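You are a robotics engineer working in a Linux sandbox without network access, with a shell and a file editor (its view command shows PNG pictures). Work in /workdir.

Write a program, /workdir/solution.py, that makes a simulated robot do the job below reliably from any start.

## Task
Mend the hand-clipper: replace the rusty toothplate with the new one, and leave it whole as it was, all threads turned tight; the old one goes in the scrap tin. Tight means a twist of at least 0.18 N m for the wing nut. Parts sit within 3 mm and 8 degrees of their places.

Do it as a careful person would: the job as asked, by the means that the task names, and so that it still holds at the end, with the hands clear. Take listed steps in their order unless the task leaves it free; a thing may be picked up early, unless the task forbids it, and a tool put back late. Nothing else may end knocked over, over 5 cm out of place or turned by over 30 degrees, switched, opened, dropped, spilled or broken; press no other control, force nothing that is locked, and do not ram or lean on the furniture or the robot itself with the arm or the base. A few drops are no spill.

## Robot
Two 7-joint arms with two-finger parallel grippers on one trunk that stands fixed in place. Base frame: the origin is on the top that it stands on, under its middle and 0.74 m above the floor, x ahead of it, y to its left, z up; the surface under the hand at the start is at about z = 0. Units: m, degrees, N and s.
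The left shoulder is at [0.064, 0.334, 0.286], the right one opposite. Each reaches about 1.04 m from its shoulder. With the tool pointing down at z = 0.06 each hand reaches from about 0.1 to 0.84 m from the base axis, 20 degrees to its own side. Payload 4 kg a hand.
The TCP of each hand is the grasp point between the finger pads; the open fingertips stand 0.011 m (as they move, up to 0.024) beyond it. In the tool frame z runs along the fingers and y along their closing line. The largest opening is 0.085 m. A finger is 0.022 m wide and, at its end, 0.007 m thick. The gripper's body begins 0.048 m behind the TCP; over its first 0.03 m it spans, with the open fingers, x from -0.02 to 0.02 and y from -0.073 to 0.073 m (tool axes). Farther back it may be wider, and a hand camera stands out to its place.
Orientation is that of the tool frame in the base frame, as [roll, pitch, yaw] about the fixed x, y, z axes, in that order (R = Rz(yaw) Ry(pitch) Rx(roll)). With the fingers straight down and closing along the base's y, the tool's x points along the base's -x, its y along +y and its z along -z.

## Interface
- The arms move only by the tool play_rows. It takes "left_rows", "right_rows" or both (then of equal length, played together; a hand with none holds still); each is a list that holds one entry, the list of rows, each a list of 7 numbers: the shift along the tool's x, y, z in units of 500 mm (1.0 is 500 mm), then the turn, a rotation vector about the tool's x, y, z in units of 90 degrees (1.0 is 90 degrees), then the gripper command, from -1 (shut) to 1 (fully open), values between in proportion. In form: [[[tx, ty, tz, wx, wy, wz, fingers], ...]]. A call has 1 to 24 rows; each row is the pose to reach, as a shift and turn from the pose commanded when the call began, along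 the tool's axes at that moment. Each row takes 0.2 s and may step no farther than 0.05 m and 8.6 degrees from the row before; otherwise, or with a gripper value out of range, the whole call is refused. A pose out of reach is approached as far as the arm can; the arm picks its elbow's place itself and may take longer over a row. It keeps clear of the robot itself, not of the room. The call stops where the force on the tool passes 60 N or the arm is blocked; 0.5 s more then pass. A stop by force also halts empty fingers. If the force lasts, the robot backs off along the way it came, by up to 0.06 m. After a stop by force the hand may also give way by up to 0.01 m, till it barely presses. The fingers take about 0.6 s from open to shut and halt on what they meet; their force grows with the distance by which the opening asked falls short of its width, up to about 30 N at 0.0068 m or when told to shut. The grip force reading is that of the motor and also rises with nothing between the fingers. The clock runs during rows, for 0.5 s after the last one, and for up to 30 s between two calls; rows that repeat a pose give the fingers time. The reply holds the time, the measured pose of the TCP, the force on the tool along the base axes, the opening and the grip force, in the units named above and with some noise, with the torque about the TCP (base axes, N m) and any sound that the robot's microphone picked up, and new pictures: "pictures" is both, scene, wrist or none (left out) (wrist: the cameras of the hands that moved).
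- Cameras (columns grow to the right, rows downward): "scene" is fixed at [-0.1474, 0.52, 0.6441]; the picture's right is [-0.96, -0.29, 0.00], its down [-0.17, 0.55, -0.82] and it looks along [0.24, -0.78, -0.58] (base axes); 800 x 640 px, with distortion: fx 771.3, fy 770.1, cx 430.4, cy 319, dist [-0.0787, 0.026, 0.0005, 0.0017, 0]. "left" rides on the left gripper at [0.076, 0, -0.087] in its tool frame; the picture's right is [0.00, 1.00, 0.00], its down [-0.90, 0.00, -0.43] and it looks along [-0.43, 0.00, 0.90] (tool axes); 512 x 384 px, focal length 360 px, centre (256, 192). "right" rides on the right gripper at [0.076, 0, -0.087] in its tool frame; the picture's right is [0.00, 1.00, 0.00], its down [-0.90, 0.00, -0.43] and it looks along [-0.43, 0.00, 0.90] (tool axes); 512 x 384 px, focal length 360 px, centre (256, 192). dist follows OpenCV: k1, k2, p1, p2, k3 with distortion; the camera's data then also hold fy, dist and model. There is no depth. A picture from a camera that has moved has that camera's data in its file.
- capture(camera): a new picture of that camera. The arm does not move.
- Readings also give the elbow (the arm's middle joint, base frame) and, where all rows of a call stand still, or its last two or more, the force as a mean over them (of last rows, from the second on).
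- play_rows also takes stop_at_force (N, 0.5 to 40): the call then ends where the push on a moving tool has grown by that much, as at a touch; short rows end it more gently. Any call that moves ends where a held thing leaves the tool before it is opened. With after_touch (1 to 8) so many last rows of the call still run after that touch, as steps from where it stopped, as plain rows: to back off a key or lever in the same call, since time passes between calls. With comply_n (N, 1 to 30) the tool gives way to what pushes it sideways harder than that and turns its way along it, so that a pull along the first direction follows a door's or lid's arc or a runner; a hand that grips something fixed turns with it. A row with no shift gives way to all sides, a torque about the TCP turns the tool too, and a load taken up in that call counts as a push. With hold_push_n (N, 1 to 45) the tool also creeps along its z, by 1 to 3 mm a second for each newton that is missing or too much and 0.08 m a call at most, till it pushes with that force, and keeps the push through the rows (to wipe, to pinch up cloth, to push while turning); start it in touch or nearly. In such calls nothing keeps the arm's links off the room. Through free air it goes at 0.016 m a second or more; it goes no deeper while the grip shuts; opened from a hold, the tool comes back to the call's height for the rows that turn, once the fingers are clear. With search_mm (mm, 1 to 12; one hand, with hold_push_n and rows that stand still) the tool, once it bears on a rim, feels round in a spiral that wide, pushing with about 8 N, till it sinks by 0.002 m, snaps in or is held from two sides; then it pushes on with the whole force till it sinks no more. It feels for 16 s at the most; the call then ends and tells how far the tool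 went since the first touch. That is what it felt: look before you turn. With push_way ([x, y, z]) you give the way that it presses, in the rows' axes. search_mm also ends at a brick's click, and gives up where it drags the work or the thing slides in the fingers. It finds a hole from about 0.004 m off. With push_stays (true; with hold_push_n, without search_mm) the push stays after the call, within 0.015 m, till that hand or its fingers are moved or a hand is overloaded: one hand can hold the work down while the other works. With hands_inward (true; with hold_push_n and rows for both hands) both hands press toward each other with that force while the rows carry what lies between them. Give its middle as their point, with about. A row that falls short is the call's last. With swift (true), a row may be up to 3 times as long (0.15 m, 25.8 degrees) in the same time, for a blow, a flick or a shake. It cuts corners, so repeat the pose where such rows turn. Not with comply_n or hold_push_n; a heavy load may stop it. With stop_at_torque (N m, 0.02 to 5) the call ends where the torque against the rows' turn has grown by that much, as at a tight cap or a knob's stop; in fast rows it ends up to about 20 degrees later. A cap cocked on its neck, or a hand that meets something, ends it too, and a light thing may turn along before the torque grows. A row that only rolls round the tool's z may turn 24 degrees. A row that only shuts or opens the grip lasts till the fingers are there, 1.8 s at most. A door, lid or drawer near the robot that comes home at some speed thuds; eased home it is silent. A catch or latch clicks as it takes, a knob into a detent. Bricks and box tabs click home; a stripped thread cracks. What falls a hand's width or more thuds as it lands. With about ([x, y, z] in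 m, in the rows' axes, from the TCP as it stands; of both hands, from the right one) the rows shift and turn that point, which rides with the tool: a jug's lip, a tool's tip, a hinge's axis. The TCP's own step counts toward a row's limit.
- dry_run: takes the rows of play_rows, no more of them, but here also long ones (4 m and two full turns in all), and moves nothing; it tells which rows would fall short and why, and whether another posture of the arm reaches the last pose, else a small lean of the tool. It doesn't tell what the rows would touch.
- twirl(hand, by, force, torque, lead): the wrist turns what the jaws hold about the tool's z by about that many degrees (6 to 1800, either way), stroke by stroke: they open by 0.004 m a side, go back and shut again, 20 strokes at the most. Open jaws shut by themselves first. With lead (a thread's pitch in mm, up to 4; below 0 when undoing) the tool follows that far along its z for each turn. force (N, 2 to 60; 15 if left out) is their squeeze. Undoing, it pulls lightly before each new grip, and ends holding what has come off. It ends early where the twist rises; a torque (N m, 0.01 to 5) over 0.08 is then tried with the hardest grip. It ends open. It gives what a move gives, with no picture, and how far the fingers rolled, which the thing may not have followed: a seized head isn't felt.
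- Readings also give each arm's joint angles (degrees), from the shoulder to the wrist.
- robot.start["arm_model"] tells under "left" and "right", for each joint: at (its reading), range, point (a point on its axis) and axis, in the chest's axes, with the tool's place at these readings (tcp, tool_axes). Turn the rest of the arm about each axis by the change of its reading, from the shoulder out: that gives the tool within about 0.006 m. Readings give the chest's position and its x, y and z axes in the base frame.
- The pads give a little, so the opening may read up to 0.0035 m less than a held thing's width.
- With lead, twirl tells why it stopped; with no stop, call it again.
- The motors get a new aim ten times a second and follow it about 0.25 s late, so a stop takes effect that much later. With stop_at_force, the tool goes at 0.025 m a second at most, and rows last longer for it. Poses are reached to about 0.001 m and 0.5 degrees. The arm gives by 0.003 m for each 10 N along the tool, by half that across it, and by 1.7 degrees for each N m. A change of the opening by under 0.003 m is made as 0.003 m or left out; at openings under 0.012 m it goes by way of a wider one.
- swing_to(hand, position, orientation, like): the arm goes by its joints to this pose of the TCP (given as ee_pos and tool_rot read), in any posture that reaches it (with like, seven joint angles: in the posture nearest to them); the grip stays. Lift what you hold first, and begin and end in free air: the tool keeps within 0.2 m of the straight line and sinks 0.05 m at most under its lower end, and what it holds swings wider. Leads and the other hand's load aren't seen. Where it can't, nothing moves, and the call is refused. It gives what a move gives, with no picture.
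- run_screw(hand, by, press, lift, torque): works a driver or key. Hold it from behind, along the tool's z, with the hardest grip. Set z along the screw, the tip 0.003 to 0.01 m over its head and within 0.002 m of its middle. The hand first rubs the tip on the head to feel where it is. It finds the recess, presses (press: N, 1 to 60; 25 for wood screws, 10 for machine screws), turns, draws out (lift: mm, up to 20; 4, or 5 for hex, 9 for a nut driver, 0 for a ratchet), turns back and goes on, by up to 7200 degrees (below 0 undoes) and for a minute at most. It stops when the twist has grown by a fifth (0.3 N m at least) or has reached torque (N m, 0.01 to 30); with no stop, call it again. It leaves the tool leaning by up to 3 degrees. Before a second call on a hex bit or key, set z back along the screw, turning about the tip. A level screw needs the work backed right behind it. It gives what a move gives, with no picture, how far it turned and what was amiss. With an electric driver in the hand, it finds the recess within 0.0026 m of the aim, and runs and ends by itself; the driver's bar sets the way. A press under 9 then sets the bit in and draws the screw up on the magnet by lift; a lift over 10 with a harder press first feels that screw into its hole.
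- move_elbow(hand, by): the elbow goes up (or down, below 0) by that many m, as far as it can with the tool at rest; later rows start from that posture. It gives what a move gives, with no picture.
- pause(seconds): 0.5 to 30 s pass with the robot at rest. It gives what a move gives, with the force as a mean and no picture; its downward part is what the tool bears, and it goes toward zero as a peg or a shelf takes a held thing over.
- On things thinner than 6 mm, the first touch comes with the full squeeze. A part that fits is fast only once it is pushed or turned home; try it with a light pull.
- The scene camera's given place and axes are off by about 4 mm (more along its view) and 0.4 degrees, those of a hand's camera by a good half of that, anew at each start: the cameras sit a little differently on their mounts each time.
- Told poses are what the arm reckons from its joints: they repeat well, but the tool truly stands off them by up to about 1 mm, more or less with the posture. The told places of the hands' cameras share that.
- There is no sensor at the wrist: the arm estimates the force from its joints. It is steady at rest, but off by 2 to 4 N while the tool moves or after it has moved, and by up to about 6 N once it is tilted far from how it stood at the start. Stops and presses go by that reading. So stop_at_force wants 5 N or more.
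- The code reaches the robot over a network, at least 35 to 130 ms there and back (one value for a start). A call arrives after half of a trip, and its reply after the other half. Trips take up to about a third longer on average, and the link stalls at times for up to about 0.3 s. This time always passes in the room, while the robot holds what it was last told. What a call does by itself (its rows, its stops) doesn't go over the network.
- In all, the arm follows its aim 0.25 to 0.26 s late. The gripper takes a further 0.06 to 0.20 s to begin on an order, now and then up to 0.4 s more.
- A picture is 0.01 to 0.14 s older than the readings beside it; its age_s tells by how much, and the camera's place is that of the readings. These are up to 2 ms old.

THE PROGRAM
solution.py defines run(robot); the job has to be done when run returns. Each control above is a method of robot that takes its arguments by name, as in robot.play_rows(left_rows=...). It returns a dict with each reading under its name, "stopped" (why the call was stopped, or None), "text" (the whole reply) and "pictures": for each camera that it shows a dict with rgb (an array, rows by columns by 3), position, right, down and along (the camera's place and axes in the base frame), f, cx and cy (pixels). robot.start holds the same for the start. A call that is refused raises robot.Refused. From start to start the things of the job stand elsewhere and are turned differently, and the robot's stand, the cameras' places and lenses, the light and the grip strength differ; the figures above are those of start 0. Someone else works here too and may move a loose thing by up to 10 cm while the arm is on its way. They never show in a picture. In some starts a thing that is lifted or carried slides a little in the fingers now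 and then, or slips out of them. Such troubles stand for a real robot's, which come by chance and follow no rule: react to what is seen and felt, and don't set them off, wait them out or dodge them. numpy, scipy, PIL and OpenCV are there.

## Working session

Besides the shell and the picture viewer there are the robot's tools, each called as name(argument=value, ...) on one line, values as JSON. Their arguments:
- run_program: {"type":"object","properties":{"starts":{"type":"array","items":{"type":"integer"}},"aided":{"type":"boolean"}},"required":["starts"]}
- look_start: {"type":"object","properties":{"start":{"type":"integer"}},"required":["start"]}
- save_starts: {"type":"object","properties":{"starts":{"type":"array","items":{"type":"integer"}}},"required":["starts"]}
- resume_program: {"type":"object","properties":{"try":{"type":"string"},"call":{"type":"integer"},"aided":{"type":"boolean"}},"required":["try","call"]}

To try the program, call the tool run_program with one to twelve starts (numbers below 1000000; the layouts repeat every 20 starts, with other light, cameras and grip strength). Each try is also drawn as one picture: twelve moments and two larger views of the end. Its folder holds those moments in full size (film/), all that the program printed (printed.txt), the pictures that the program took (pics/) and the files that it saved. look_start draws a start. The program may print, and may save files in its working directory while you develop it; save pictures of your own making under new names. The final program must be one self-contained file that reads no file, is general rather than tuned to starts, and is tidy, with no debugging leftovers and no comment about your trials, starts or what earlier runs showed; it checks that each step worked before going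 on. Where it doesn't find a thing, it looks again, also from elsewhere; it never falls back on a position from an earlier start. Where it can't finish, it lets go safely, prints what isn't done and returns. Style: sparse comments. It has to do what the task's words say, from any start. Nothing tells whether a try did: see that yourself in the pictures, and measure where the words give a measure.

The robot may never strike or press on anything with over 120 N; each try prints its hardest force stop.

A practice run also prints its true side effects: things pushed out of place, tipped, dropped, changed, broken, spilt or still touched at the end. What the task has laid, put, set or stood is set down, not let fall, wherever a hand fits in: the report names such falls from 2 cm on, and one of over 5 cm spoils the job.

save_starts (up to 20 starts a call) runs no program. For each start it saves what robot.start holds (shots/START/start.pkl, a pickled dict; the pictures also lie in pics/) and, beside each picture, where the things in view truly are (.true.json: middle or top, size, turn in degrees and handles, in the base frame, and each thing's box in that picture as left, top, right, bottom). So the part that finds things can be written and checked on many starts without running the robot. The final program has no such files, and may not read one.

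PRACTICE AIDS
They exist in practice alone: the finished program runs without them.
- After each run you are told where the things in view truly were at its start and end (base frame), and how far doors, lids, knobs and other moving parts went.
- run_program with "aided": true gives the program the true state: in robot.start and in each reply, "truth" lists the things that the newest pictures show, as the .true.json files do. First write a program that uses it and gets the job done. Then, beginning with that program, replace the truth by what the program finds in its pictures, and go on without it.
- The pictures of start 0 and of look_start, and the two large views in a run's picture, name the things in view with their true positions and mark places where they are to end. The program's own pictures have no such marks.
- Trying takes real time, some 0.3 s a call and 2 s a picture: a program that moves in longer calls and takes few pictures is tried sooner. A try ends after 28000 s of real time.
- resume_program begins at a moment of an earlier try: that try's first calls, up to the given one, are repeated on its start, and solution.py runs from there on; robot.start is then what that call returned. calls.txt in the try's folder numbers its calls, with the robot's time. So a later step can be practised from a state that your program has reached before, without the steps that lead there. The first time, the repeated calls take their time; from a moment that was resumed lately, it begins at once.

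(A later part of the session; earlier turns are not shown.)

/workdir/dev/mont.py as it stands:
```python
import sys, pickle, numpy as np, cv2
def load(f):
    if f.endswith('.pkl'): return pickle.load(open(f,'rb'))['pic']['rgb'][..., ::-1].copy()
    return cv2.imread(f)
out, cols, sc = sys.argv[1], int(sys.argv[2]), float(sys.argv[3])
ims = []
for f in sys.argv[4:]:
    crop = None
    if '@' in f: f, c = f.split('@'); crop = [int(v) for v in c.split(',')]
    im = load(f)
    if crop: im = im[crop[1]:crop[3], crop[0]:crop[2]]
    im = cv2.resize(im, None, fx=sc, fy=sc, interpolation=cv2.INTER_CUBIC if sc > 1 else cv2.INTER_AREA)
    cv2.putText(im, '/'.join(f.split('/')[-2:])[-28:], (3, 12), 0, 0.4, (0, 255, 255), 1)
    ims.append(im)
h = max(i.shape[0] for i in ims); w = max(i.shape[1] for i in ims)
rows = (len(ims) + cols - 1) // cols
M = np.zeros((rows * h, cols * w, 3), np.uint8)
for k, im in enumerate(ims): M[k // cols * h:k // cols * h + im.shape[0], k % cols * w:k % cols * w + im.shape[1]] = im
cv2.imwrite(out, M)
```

```bash
cd /workdir; cat runs/007_start5/printed.txt | cut -c1-165 | head -48;  python3 dev/mont.py /tmp/b.png 4 0.95 runs/007_start5/{spring,lever,handle}_{over,shut,up,table}.pkl runs/007_start5/{old_shut,old_up,tin,bare}.pkl
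```

```text
swing [ -45.3   -6.9    0.   103.1   -0.    83.8 -134.7] []
 p [ 0.2444 -0.5147  0.3599] err [-0.6  0.3 -0.1] aerr [ 0.2 -0.3  0.2] w 0.0851 F [ 0.3  1.  -0.1] q [-4.380e+01 -7.100e+00  1.600e+00  1.033e+02 -1.000e-01  8.370e
 -1.344e+02] t 2.6
swing [69.9 30.7  0.  66.3 -0.  83.  20.1] []
 p [ 0.2398 -0.1653  0.3001] err [-0.2 -0.3  0.1] aerr [-0.  -0.1 -0.2] w 0.0851 F [ 1.8 -1.  -0.7] q [70.1 30.7  0.1 66.3  0.1 83.  20.3] t 9.3
strokes 13
   T {'name': 'wing nut', 'centre': [0.24, -0.165, 0.103], 'size': [0.034, 0.014, 0.019], 'yaw': 176.0, 'tilt': 0, 'foot_top_z': [0.094, 0.113]}
STOP stopped in row 4 (left hand): the force on the tool changed by as much as was asked; the commanded pose now lies on the row's line, as far along as the tool got
nut down p [ 0.3499 -0.0301  0.028 ] err [-0.1 -0.1  0. ] aerr [ 0.  -0.  -0.1] w 0.0141 F [-1.7 -1.4  0.6] q [ 70.6  45.2  30.2 103.9 -33.7  40.1 -21.2] t 132.9
   T {'name': 'wing nut', 'centre': [0.351, -0.03, 0.01], 'size': [0.034, 0.014, 0.019], 'yaw': 176.0, 'tilt': 0, 'foot_top_z': [0.0, 0.019]}
washer at p [ 0.2399 -0.1654  0.0873] err [-0.1 -0.4 -0.4] aerr [ 0.1 -0.   0. ] w 0.0344 F [-1.3 -1.6  1.5] q [76.4 42.6 10.9 87.2 -9.3 51.2 27.6] t 146.0
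washer shut p [ 0.2399 -0.1654  0.0873] err [-0.1 -0.4 -0.4] aerr [ 0.1 -0.   0. ] w 0.0199 F [-1.5 -1.5  1.2] q [76.4 42.6 10.9 87.2 -9.3 51.2 27.6] t 147.1
   T {'name': 'brass washer', 'centre': [0.24, -0.164, 0.092], 'size': [0.02, 0.02, 0.008], 'yaw': 0.0, 'tilt': 0, 'foot_top_z': [0.088, 0.096]}
STOP stopped in row 4 (left hand): the force on the tool changed by as much as was asked; the commanded pose now lies on the row's line, as far along as the tool got
washer down p [0.3498 0.0399 0.0249] err [-0.2 -0.1  0. ] aerr [ 0.1 -0.   0. ] w 0.0199 F [-0.8 -0.5  0.9] q [ 50.8  39.    8.4 113.7 -11.1  28.1  55.6] t 153.2
   T {'name': 'brass washer', 'centre': [0.35, 0.04, 0.004], 'size': [0.02, 0.02, 0.008], 'yaw': 39.0, 'tilt': 0, 'foot_top_z': [0.0, 0.008]}
cover at p [ 0.2404 -0.1651  0.0726] err [ 0.4 -0.1  0.2] aerr [-0. -0.  0.] w 0.0576 F [ 0.4 -1.1 -0.8] q [75.7 43.8  9.8 87.9 -8.9 49.1 27.3] t 165.6
cover shut p [ 0.2403 -0.1651  0.0726] err [ 0.3 -0.1  0.2] aerr [-0. -0.  0.] w 0.0428 F [ 0.3 -1.3 -0.5] q [75.7 43.8  9.8 87.9 -8.9 49.1 27.3] t 167.2
   T {'name': 'head cover', 'centre': [0.241, -0.167, 0.098], 'size': [0.043, 0.057, 0.022], 'yaw': 0.0, 'tilt': 1, 'foot_top_z': [0.087, 0.11]}
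STOP stopped in row 4 (left hand): the force on the tool changed by as much as was asked; the commanded pose now lies on the row's line, as far along as the tool got
cover down p [0.3498 0.1199 0.0325] err [-0.2 -0.1  0. ] aerr [ 0.1 -0.   0. ] w 0.0428 F [-0.1 -1.9  2.3] q [ 41.1  34.4   7.2 123.3 -10.3  22.9  64.4] t 174.2
   T {'name': 'head cover', 'centre': [0.35, 0.119, 0.011], 'size': [0.043, 0.057, 0.022], 'yaw': 0.0, 'tilt': 0, 'foot_top_z': [0.0, 0.022]}
STOP stopped in row 1 (left hand): the force on the tool passed its limit at 60 N (the readings are from after the stop); the commanded pose is now the measured one 
STOP stopped in row 2 (left hand): the force on the tool passed its limit at 71 N (the readings are from after the stop); the commanded pose is now the measured one 
STOP stopped in row 1 (left hand): the force on the tool passed its limit at 68 N (the readings are from after the stop); the commanded pose is now the measured one 
STOP stopped in row 1 (left hand): the force on the tool passed its limit at 68 N (the readings are from after the stop); the commanded pose is now the measured one 
STOP stopped in row 1 (left hand): the force on the tool passed its limit at 67 N (the readings are from after the stop); the commanded pose is now the measured one 
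spring at p [ 0.2361 -0.1874  0.0964] err [0. 0. 0.] aerr [0. 0. 0.] w 0.0196 F [-1.5 -1.9  1. ] q [ 62.1  44.9 -16.   82.   14.   54.6  98. ] t 189.5
spring shut p [ 0.2363 -0.1874  0.096 ] err [ 0.2  0.  -0.4] aerr [ 0.   0.1 -0.1] w 0.0 F [-3.6 -1.6 -0.1] q [ 61.9  45.3 -16.3  81.4  13.9  55.3  98.6] t 190.7
   T {'name': 'coil spring', 'centre': [0.24, -0.185, 0.05], 'size': [0.024, 0.012, 0.012], 'yaw': 0.0, 'tilt': 0, 'foot_top_z': [0.044, 0.056]}
spring down p [0.3514 0.2093 0.0247] err [ 1.4 -0.7 -1.6] aerr [-0.1  0.  -0.2] w 0.0 F [-0.8 -1.1  1.4] q [ 14.3  34.1 -10.5 130.9  20.9  16.4 137. ] t 198.5
lever at p [ 0.2587 -0.2137  0.0669] err [ 0.2  0.3 -0.2] aerr [-0.16  0.16 -0.3 ] w 0.0188 F [ 0.  -0.7 -0.6] q [  79.3   50.5   18.4   75.8  -17.2   56.4 -166.2] t
lever shut p [ 0.2586 -0.2137  0.0671] err [ 0.1  0.3 -0. ] aerr [-0.06  0.19 -0.3 ] w 0.0097 F [-0.3  0.  -0.3] q [  79.3   50.5   18.4   75.8  -17.2   56.4 -166.2]
   T {'name': 'finger lever', 'centre': [0.254, -0.224, 0.093], 'size': [0.051, 0.162, 0.01], 'yaw': 1.0, 'tilt': 0, 'foot_top_z': [0.088, 0.099]}
STOP stopped in row 4 (left hand): the force on the tool changed by as much as was asked; the commanded pose now lies on the row's line, as far along as the tool got
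lever down p [0.472  0.1591 0.0259] err [ 2.  -0.9  0. ] aerr [-0.09 -0.03 -0.2 ] w 0.0097 F [-0.1 -0.5  0.4] q [  33.6   42.    16.7  106.9  -20.2   34.  -112.6] t 
   T {'name': 'finger lever', 'centre': [0.467, 0.149, 0.005], 'size': [0.051, 0.162, 0.01], 'yaw': 1.0, 'tilt': 0, 'foot_top_z': [0.0, 0.01]}
handle at p [ 0.2218 -0.2124  0.0611] err [-0.4 -0.4 -0. ] aerr [-0.16 -0.16 -0.2 ] w 0.0177 F [-0.2 -2.5  0.6] q [  79.6   48.9   11.4   79.3  -10.6   52.7 -136.5] 
handle shut p [ 0.2229 -0.2127  0.0614] err [ 0.7 -0.7  0.3] aerr [-0.13 -0.38 -0.3 ] w 0.0097 F [ 2.1 -3.2  0. ] q [  79.6   48.9   11.5   79.2  -10.5   52.7 -136.5
   T {'name': 'thumb handle', 'centre': [0.219, -0.227, 0.096], 'size': [0.054, 0.154, 0.017], 'yaw': -2.0, 'tilt': 0, 'foot_top_z': [0.088, 0.105]}
STOP stopped in row 4 (left hand): the force on the tool changed by as much as was asked; the commanded pose now lies on the row's line, as far along as the tool got
handle down p [0.3819 0.3483 0.0263] err [ 1.9 -1.7  0. ] aerr [-0.06 -0.19 -0.2 ] w 0.0097 F [-1.1 -0.5  0.6] q [  3.   33.4   8.8 130.3 -17.   17.2 -50.3] t 248.3
   T {'name': 'thumb handle', 'centre': [0.378, 0.333, 0.008], 'size': [0.054, 0.154, 0.017], 'yaw': -1.0, 'tilt': 0, 'foot_top_z': [0.0, 0.017]}
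old p [ 0.2403 -0.1459  0.0653] err [0.3 0.6 0.2] aerr [-0.  -0.3  0. ] w 0.012 F [ 1.5 -1.3  1.9] q [ 57.1  44.7 -20.1  91.5  19.6  47.2   4.8] t 262.8
STOP stopped in row 3 (left hand): the force on the tool changed by as much as was asked; the commanded pose now lies on the row's line, as far along as the tool got
tin p [0.2231 0.1083 0.0382] err [ 2.1 -0.7  0. ] aerr [-0.  -0.2  0. ] w 0.012 F [-1.8 -2.6  0.7] q [ 43.5  30.  -13.1 137.6  27.2  14.6   8.7] t 269.4
   T {'name': 'new toothplate', 'centre': [0.134, -0.136, 0.007], 'size': [0.042, 0.024, 0.015], 'yaw': -31.0, 'tilt': 0, 'foot_top_z': [0.0, 0.015]}
   T {'name': 'thumb handle', 'centre': [0.378, 0.333, 0.008], 'size': [0.054, 0.154, 0.017], 'yaw': -1.0, 'tilt': 0, 'foot_top_z': [0.0, 0.017]}
```

View /tmp/b.png

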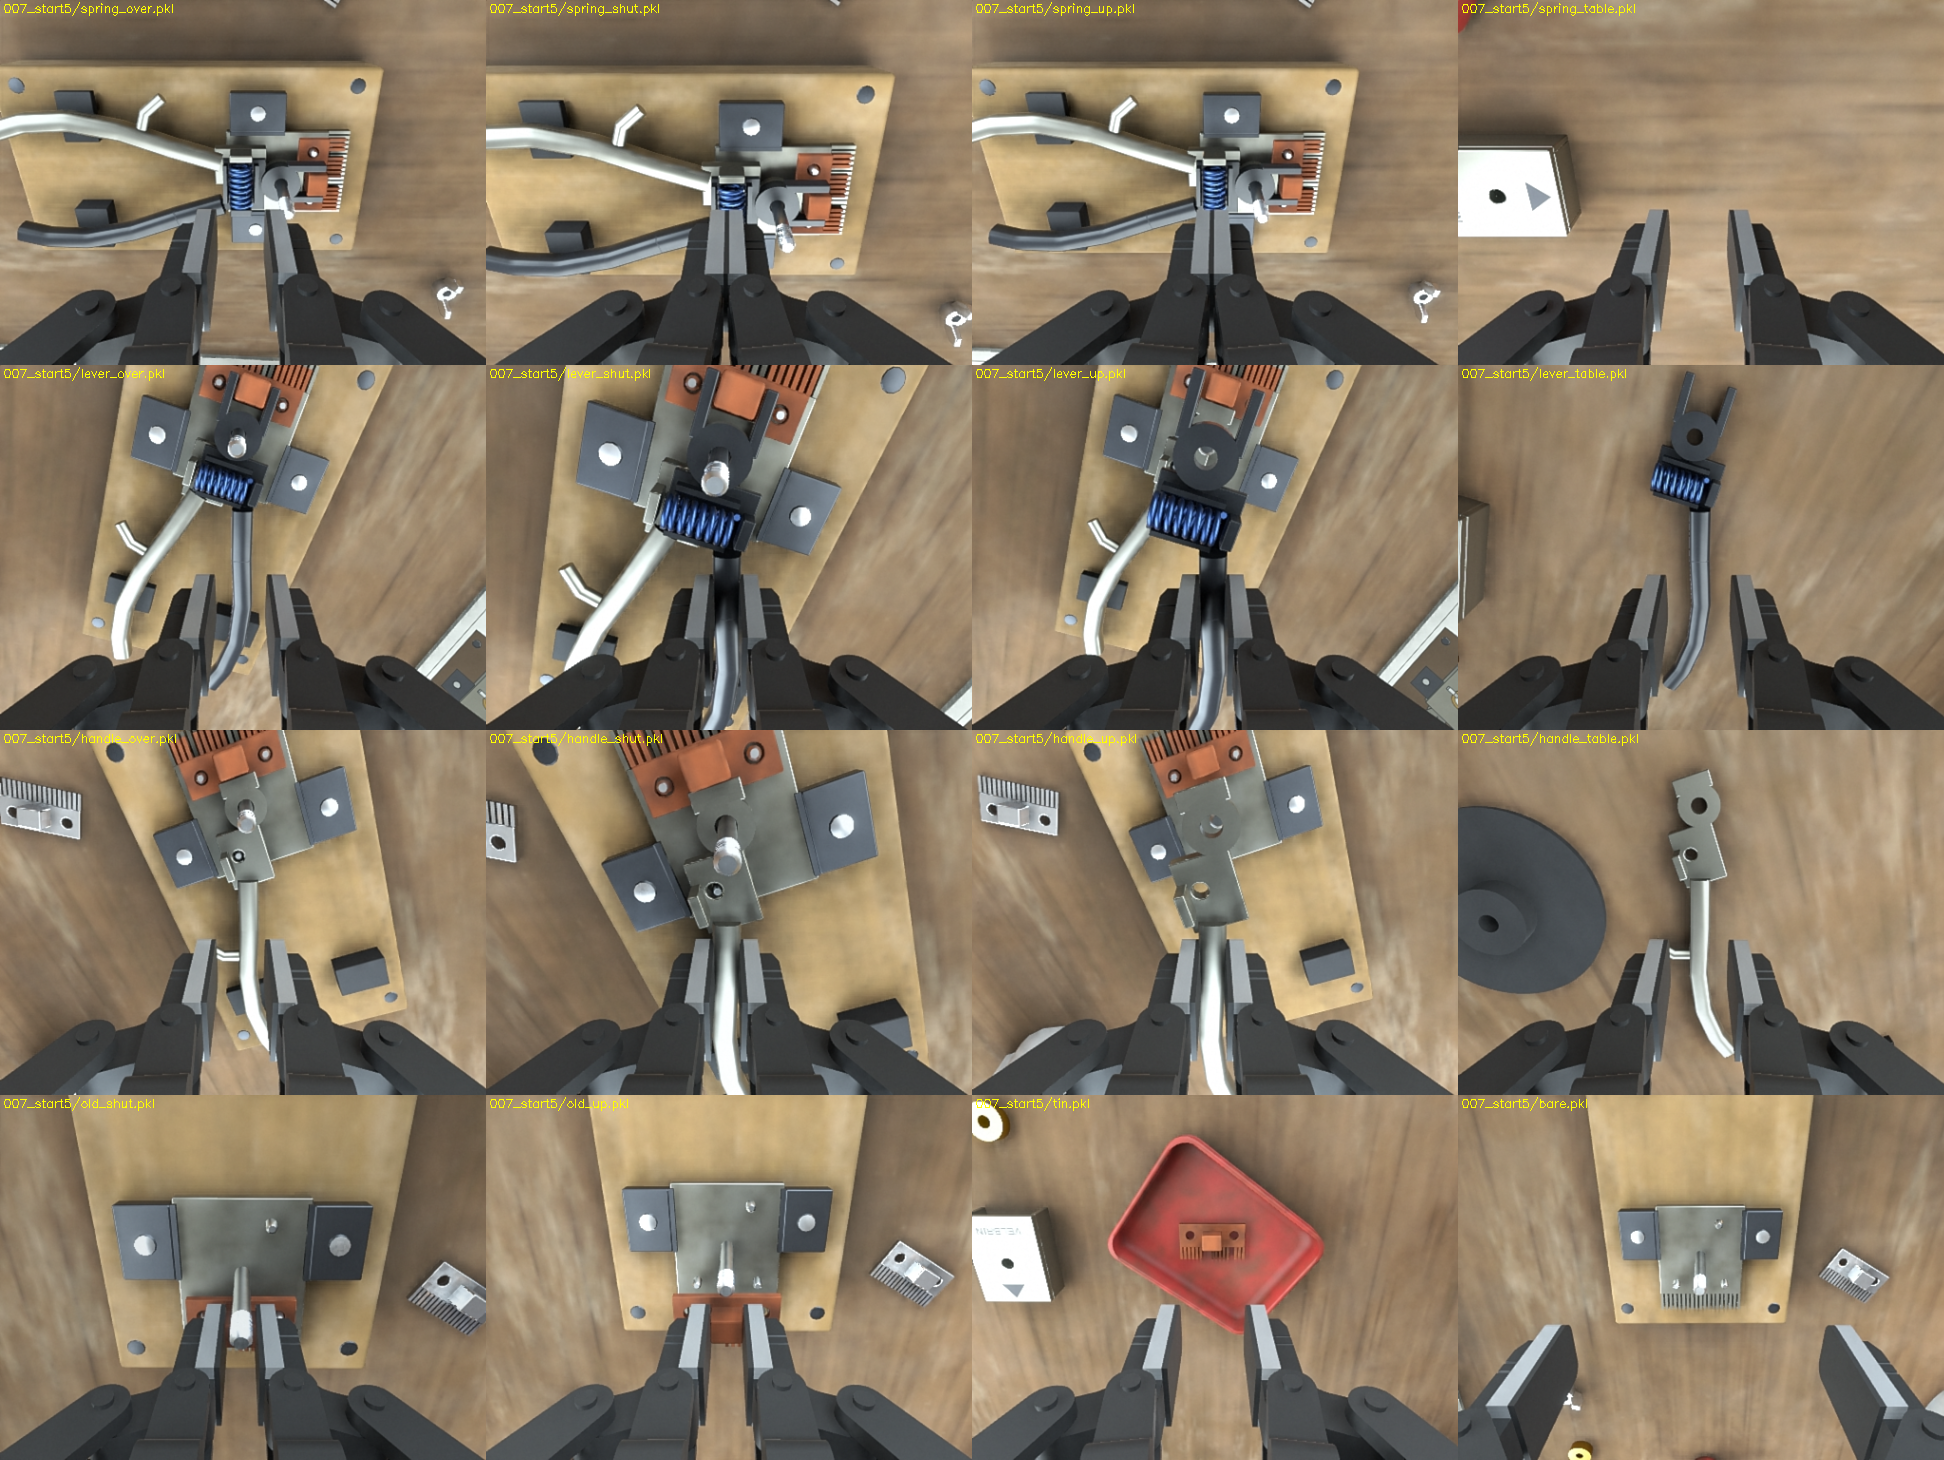

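```bash
cd /workdir; ls; ls dev runs; cat dev/base0.py dev/kin0.py dev/e6.py
```

```text
dev
pics
runs
shots
solution.py
start0
dev:
base0.py
cal.py
cal16.npy
e1.py
e2.py
e3.py
e4.py
e5.py
e6.py
geo.py
kin0.py
mont.py
og.py

runs:
002_start3
003_start16
004_start16
005_start16
006_start16
007_start5
import pickle, time
import numpy as np
import cv2
from scipy.spatial.transform import Rotation as Rot

def Rz(d): return Rot.from_euler('z', d, degrees=True).as_matrix()
def Ry(d): return Rot.from_euler('y', d, degrees=True).as_matrix()
def Rx(d): return Rot.from_euler('x', d, degrees=True).as_matrix()
DOWN = np.diag([-1., 1., -1.])
def down(yaw, tilt=0.0):
    return Rz(yaw) @ DOWN @ Ry(-tilt)
CAM = np.array([0.076, 0, -0.087])

class Arm:
    def __init__(s, robot, side):
        s.robot, s.side = robot, side
        s.read(robot.start)
        s.cp, s.cR = s.p.copy(), s.R.copy()
        s.g = float(np.clip(s.w / 0.085 * 2 - 1, -1, 1))
    def read(s, r):
        s.r = r
        s.p = np.array(r[s.side + '_ee_pos'], float)
        s.R = Rot.from_euler('xyz', r[s.side + '_tool_rot'], degrees=True).as_matrix()
        s.w = r[s.side + '_gripper_width']
        s.F = np.array(r[s.side + '_contact_force'], float)
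        s.q = np.array(r[s.side + '_joint angles'], float)
    def sync(s, r):
        s.read(r); s.cp, s.cR = s.p.copy(), s.R.copy()
    def play(s, poses, **kw):
        for i in range(0, len(poses), 24):
            part = poses[i:i + 24]
            rows = [[*(s.cR.T @ (p - s.cp) / 0.5), *(Rot.from_matrix(s.cR.T @ R).as_rotvec(degrees=True) / 90), g] for p, R, g in part]
            rows = [[float(v) for v in r] for r in rows]
            r = s.robot.play_rows(**{s.side + '_rows': [rows]}, **kw)
            s.read(r)
            s.g = part[-1][2]
            if r['stopped'] or 'out of reach' in r['text']:
                print('STOP', r['stopped'], extra(r))
                s.cp, s.cR = s.p.copy(), s.R.copy()
                return r
            s.cp, s.cR = part[-1][0].copy(), part[-1][1].copy()
        return r
    def go(s, p=None, R=None, w=None, step=0.04, astep=8.0, hold=0, **kw):
        p = s.cp if p is None else np.array(p, float)
        R = s.cR if R is None else R
        g = s.g if w is None else float(np.clip(w / 0.085 * 2 - 1, -1, 1))
        rv = Rot.from_matrix(s.cR.T @ R).as_rotvec(degrees=True)
        n = int(max(1, np.ceil(np.linalg.norm(p - s.cp) / step), np.ceil(np.linalg.norm(rv) / astep)))
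        poses = [(s.cp + (p - s.cp) * k / n, s.cR @ Rot.from_rotvec(rv * k / n, degrees=True).as_matrix(), g) for k in range(1, n + 1)]
        poses += [poses[-1]] * hold
        return s.play(poses, **kw)
    def snap(s, name=None):
        r = s.robot.capture(camera=s.side)
        pic = r['pictures'][s.side]
        if name:
            pickle.dump(dict(pic=pic, p=s.p, R=s.R, w=s.w, truth=r.get('truth')), open(name + '.pkl', 'wb'))
        return pic
    def look(s, target, yaw, dist, off=25.5):
        R = down(yaw, off - 25.5)
        along = R @ np.array([-0.4305, 0, 0.9026])
        return np.array(target) - along * dist - R @ CAM, R
    def show(s, tag=''):
        print(tag, 'p', s.p.round(4), 'err', ((s.p - s.cp) * 1000).round(1), 'aerr', Rot.from_matrix(s.R @ s.cR.T).as_rotvec(degrees=True).round(2), 'w', s.w, 'F', s.F, 'q', s.q, 't', s.r['t'])

def thing(r, name):
    tr = r['truth']
    if isinstance(tr, dict): tr = tr.get('things', tr)
    for t in tr:
        if t['name'] == name and 'centre' in t: return t

def extra(r):
    return [l for l in r['text'].split('\n') if not any(l.startswith(k) for k in ('t:', 'left_', 'right_', 'chest'))]
def tip(w):
    return 0.011 + np.sqrt(0.05715**2 - (w / 2 - 0.0055)**2) - 0.0435
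def truth(robot, cam, *names):
    r = robot.capture(camera=cam)
    for t in r['truth']:
        if not names or t['name'] in names: print('   T', t)
    return r

class Kin:
    def __init__(s, start, side):
        m = start['arm_model'][side]
        c = np.array(start['chest position'])
        s.at = np.array(m['at']); s.lim = np.array(m['range'])
        s.pt = np.array(m['point']) + c
        s.ax = np.array(m['axis']); s.ax /= np.linalg.norm(s.ax, axis=1)[:, None]
        s.tcp = np.array(m['tcp']) + c
        s.R0 = Rot.from_matrix(np.array(m['tool_axes']).T).as_matrix()
    def fk(s, q):
        Rs = Rot.from_rotvec(s.ax * np.radians(q - s.at)[:, None]).as_matrix()
        R, t = np.eye(3), np.zeros(3); pts, axs = [], []
        for i in range(7):
            pts.append(R @ s.pt[i] + t); axs.append(R @ s.ax[i])
            t = t + R @ (s.pt[i] - Rs[i] @ s.pt[i]); R = R @ Rs[i]
        return R @ s.tcp + t, R @ s.R0, np.array(pts), np.array(axs)
    def ik(s, p, R, q0, q3=0.0):
        q = np.array(q0, float); q[2] = q3; idx = [0, 1, 3, 4, 5, 6]
        for _ in range(60):
            pp, RR, pts, axs = s.fk(q)
            e = np.r_[p - pp, 0.3 * Rot.from_matrix(R @ RR.T).as_rotvec()]
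            if np.linalg.norm(e) < 1e-4: return q
            J = np.vstack([np.cross(axs, pp - pts).T, 0.3 * axs.T])[:, idx]
            d = np.degrees(J.T @ np.linalg.solve(J @ J.T + 1e-4 * np.eye(6), e))
            q[idx] += d * min(1, 25 / np.abs(d).max())
        return None
def swing(A, p, R, q3=0):
    k = Kin(A.robot.start, A.side)
    q = k.ik(np.array(p), R, A.q, q3)
    q[6] = (q[6] + 180) % 360 - 180
    r = A.robot.swing_to(hand=A.side, position=[float(v) for v in p], orientation=[float(v) for v in Rot.from_matrix(R).as_euler('xyz', degrees=True)], like=[float(v) for v in q])
    A.read(r); A.cp, A.cR = np.array(p, float), R
    print('swing', q.round(1), extra(r)); A.show()

def setdown(A, xy, zbelow, yaw, wopen, name):
    A.go([*xy, A.cp[2]], down(yaw)); A.go([*xy, zbelow + 0.004], hold=1); A.show(name + ' above')
    A.go([*xy, zbelow - 0.003], stop_at_force=5, step=0.002); A.show(name + ' touch')
    A.go(w=wopen, hold=1); A.go([*xy, 0.12], w=wopen); truth(A.robot, A.side, name)
def grab(A, p, yaw, w, wopen, name):
    t = [p[0], p[1], p[2] + tip(w)]
    A.go([p[0], p[1], max(A.cp[2], 0.125)], down(yaw), w=wopen); A.go(np.array(t) + [0, 0, 0.008], hold=1); A.go(t, hold=1); A.show(name + ' at'); A.snap(name.replace(' ', '_') + '_pre')
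    A.go(w=0); A.show(name + ' shut'); A.snap(name.replace(' ', '_') + '_shut'); truth(A.robot, A.side, name)
def views(A, c, name, lst):
    for i, (yaw, off, d) in enumerate(lst):
        p, Rm = A.look(c, yaw, d, off)
        A.go(A.cp + [0, 0, 0.02]); A.go(p + [0, 0, 0.02], Rm, w=0.085); A.go(p, Rm, hold=1); A.snap(f'{name}{i}')
def settle(A, p, R=None, tol=0.0003, n=4, say=False):
    p = np.array(p, float); R = A.cR if R is None else R
    for k in range(n):
        e = p - A.p; a = Rot.from_matrix(R @ A.R.T).magnitude()
        if say: print('    settle', k, (e * 1000).round(1), round(np.degrees(a), 2))
        if np.abs(e).max() <= tol and a < 0.006: break
        A.cp, A.cR = A.p.copy(), A.R.copy()
        A.go(p, R)
    A.cp, A.cR = p.copy(), R.copy()
def grab(A, p, yaw, w, wopen, name):
    t = np.array([p[0], p[1], p[2] + tip(w)])
    A.go([p[0], p[1], max(A.cp[2], 0.125)], down(yaw), w=wopen); A.go(t + [0, 0, 0.012]); settle(A, t + [0, 0, 0.012], say=True); A.go(t, step=0.006); settle(A, t, say=True); A.show(name + ' at'); A.snap(name.replace(' ', '_') + '_pre')
    A.go(w=0); A.show(name + ' shut'); A.snap(name.replace(' ', '_') + '_shut'); truth(A.robot, A.side, name)
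def mv(A, p=None, yaw=None, w=None, **kw):
    """straight move with unwrapped yaw"""
    p = A.cp if p is None else np.array(p, float)
    y0 = A.yaw; yaw = y0 if yaw is None else yaw
    g = A.g if w is None else float(np.clip(w / 0.085 * 2 - 1, -1, 1))
    step = kw.pop('step', 0.04); hold = kw.pop('hold', 0)
    n = int(max(1, np.ceil(np.linalg.norm(p - A.cp) / step), np.ceil(abs(yaw - y0) / 8)))
    poses = [(A.cp + (p - A.cp) * k / n, down(y0 + (yaw - y0) * k / n), g) for k in range(1, n + 1)]
    r = A.play(poses + [poses[-1]] * hold, **kw)
    if r['stopped'] and 'force on the tool changed' in r['stopped']:
        A.cp = np.array([p[0], p[1], A.p[2]]); A.cR = down(yaw)
    A.yaw = yaw
    return r
def fine(A, p):
    for k in range(3):
        e = p - A.p
        if np.abs(e).max() < 0.0004: break
        A.cp = A.cp - 0.7 * e
        mv(A, p)
def elbow(A):
    r = A.robot.move_elbow(hand=A.side, by=0.3); A.read(r)
PARTS = {'brass washer': ([0, 0, 0.0632], 90, 0.02, 0.034, 0.062, (0.35, 0.04)),
         'head cover': ([0, 0, 0.050], 90, 0.043, 0.057, 0.040, (0.35, 0.12)),
         'coil spring': ([-0.004, -0.0205, 0.0492], 0, 0.012, 0.018, 0.0445, (0.35, 0.21)),
         'finger lever': ([0.0185, -0.049, 0.0425], 288.8, 0.009, 0.02, 0.0415, (0.47, 0.16)),
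         'thumb handle': ([-0.0178, -0.047, 0.0365], 251.2, 0.009, 0.018, 0.035, (0.38, 0.35))}
def run(robot):
    L, R = Arm(robot, 'left'), Arm(robot, 'right')
    n = np.array(thing(robot.start, 'wing nut')['centre']); n[2] = 0
    swing(R, [0.245, -0.515, 0.36], down(0))
    swing(L, n + [0, 0, 0.3], down(90)); L.yaw = 90
    for i, (yaw, z) in enumerate([(90, 0.3), (180, 0.2), (250, 0.2), (90, 0.17), (0, 0.2), (0, 0.13)]):
        mv(L, n + [0, -0.04, z], yaw, hold=1); L.snap(f'cal{i}')
    mv(L, n + [0, 0, 0.13], 0, w=0.045); t = n + [0, 0, 0.0725 + tip(0.012)]; mv(L, t); fine(L, t)
    mv(L, w=0)
    for k in range(20):
        p0 = t + [0, 0, 0.0005 * k]
        r = L.play([(p0 + [0, 0, 0.0005 * j / 12], down(15 * j), -1) for j in range(1, 13)]); L.yaw = 180
        if k > 9:
            z = L.p[2]
            r = mv(L, L.cp + [0, 0, 0.003], hold=1)
            if L.p[2] - z > 0.0018: break
            mv(L, p0 + [0, 0, 0.0005])
        L.play([(L.cp, L.cR, 0.06)] + [(L.cp, down(180 - 20 * j), 0.06) for j in range(1, 10)] + [(L.cp, down(0), -1)])
    print('strokes', k + 1); L.snap('nut_off'); nutz = p0[2] + 0.0005
    mv(L, L.cp + [0, 0, 0.015]); L.snap('nut_up'); truth(robot, 'left', 'wing nut')
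    mv(L, [0.35, -0.03, L.cp[2]]); mv(L, [0.35, -0.03, 0.031]); mv(L, [0.35, -0.03, 0.024], stop_at_force=5, step=0.002); L.show('nut down')
    mv(L, w=0.04); mv(L, [0.35, -0.03, 0.125]); truth(robot, 'left', 'wing nut')
    for name, (g, yaw, w, wo, zb, xy) in PARTS.items():
        tag = name.split()[-1]
        t = n + g + [0, 0, tip(w)]
        mv(L, [*t[:2], 0.125], yaw, w=wo); elbow(L); mv(L, t + [0, 0, 0.045]); L.snap(tag + '_over'); mv(L, t + [0, 0, 0.012]); fine(L, t + [0, 0, 0.012]); mv(L, t, step=0.006); fine(L, t); L.show(tag + ' at')
        mv(L, w=0); L.show(tag + ' shut'); L.snap(tag + '_shut')
        mv(L, t + [0, 0, 0.088 - zb], step=0.006); L.snap(tag + '_up'); truth(robot, 'left', name)
        py = yaw if yaw < 200 else yaw - 0
        mv(L, [*xy, L.cp[2]], py); mv(L, [*xy, t[2] - zb + 0.004]); mv(L, [*xy, t[2] - zb - 0.003], stop_at_force=5, step=0.002); L.show(tag + ' down'); L.snap(tag + '_down')
        mv(L, w=wo + 0.004); mv(L, [*xy, 0.07]); L.snap(tag + '_table'); mv(L, [*xy, 0.125]); truth(robot, 'left', name)
    t = n + [0, 0.0185, 0.0405 + tip(0.012)]
    mv(L, [*t[:2], 0.125], 90, w=0.024); elbow(L); L.snap('old_over'); mv(L, t + [0, 0, 0.012]); fine(L, t + [0, 0, 0.012]); mv(L, t); mv(L, w=0); L.show('old'); L.snap('old_shut')
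    mv(L, t + [0, 0, 0.03], step=0.006); L.snap('old_up')
    tin = np.array([x for x in robot.start['truth'] if x['name'] == 'scrap tin' and 'top' in x][0]['top'])
    mv(L, [*tin[:2], L.cp[2]]); L.snap('old_tin'); mv(L, [*tin[:2], 0.04]); mv(L, [*tin[:2], 0.025], stop_at_force=5, step=0.002); L.show('tin'); mv(L, w=0.024); mv(L, [*tin[:2], 0.13]); L.snap('tin')
    mv(L, n + [0, 0, 0.13], w=0.085); L.snap('bare')
    truth(robot, 'left')
```

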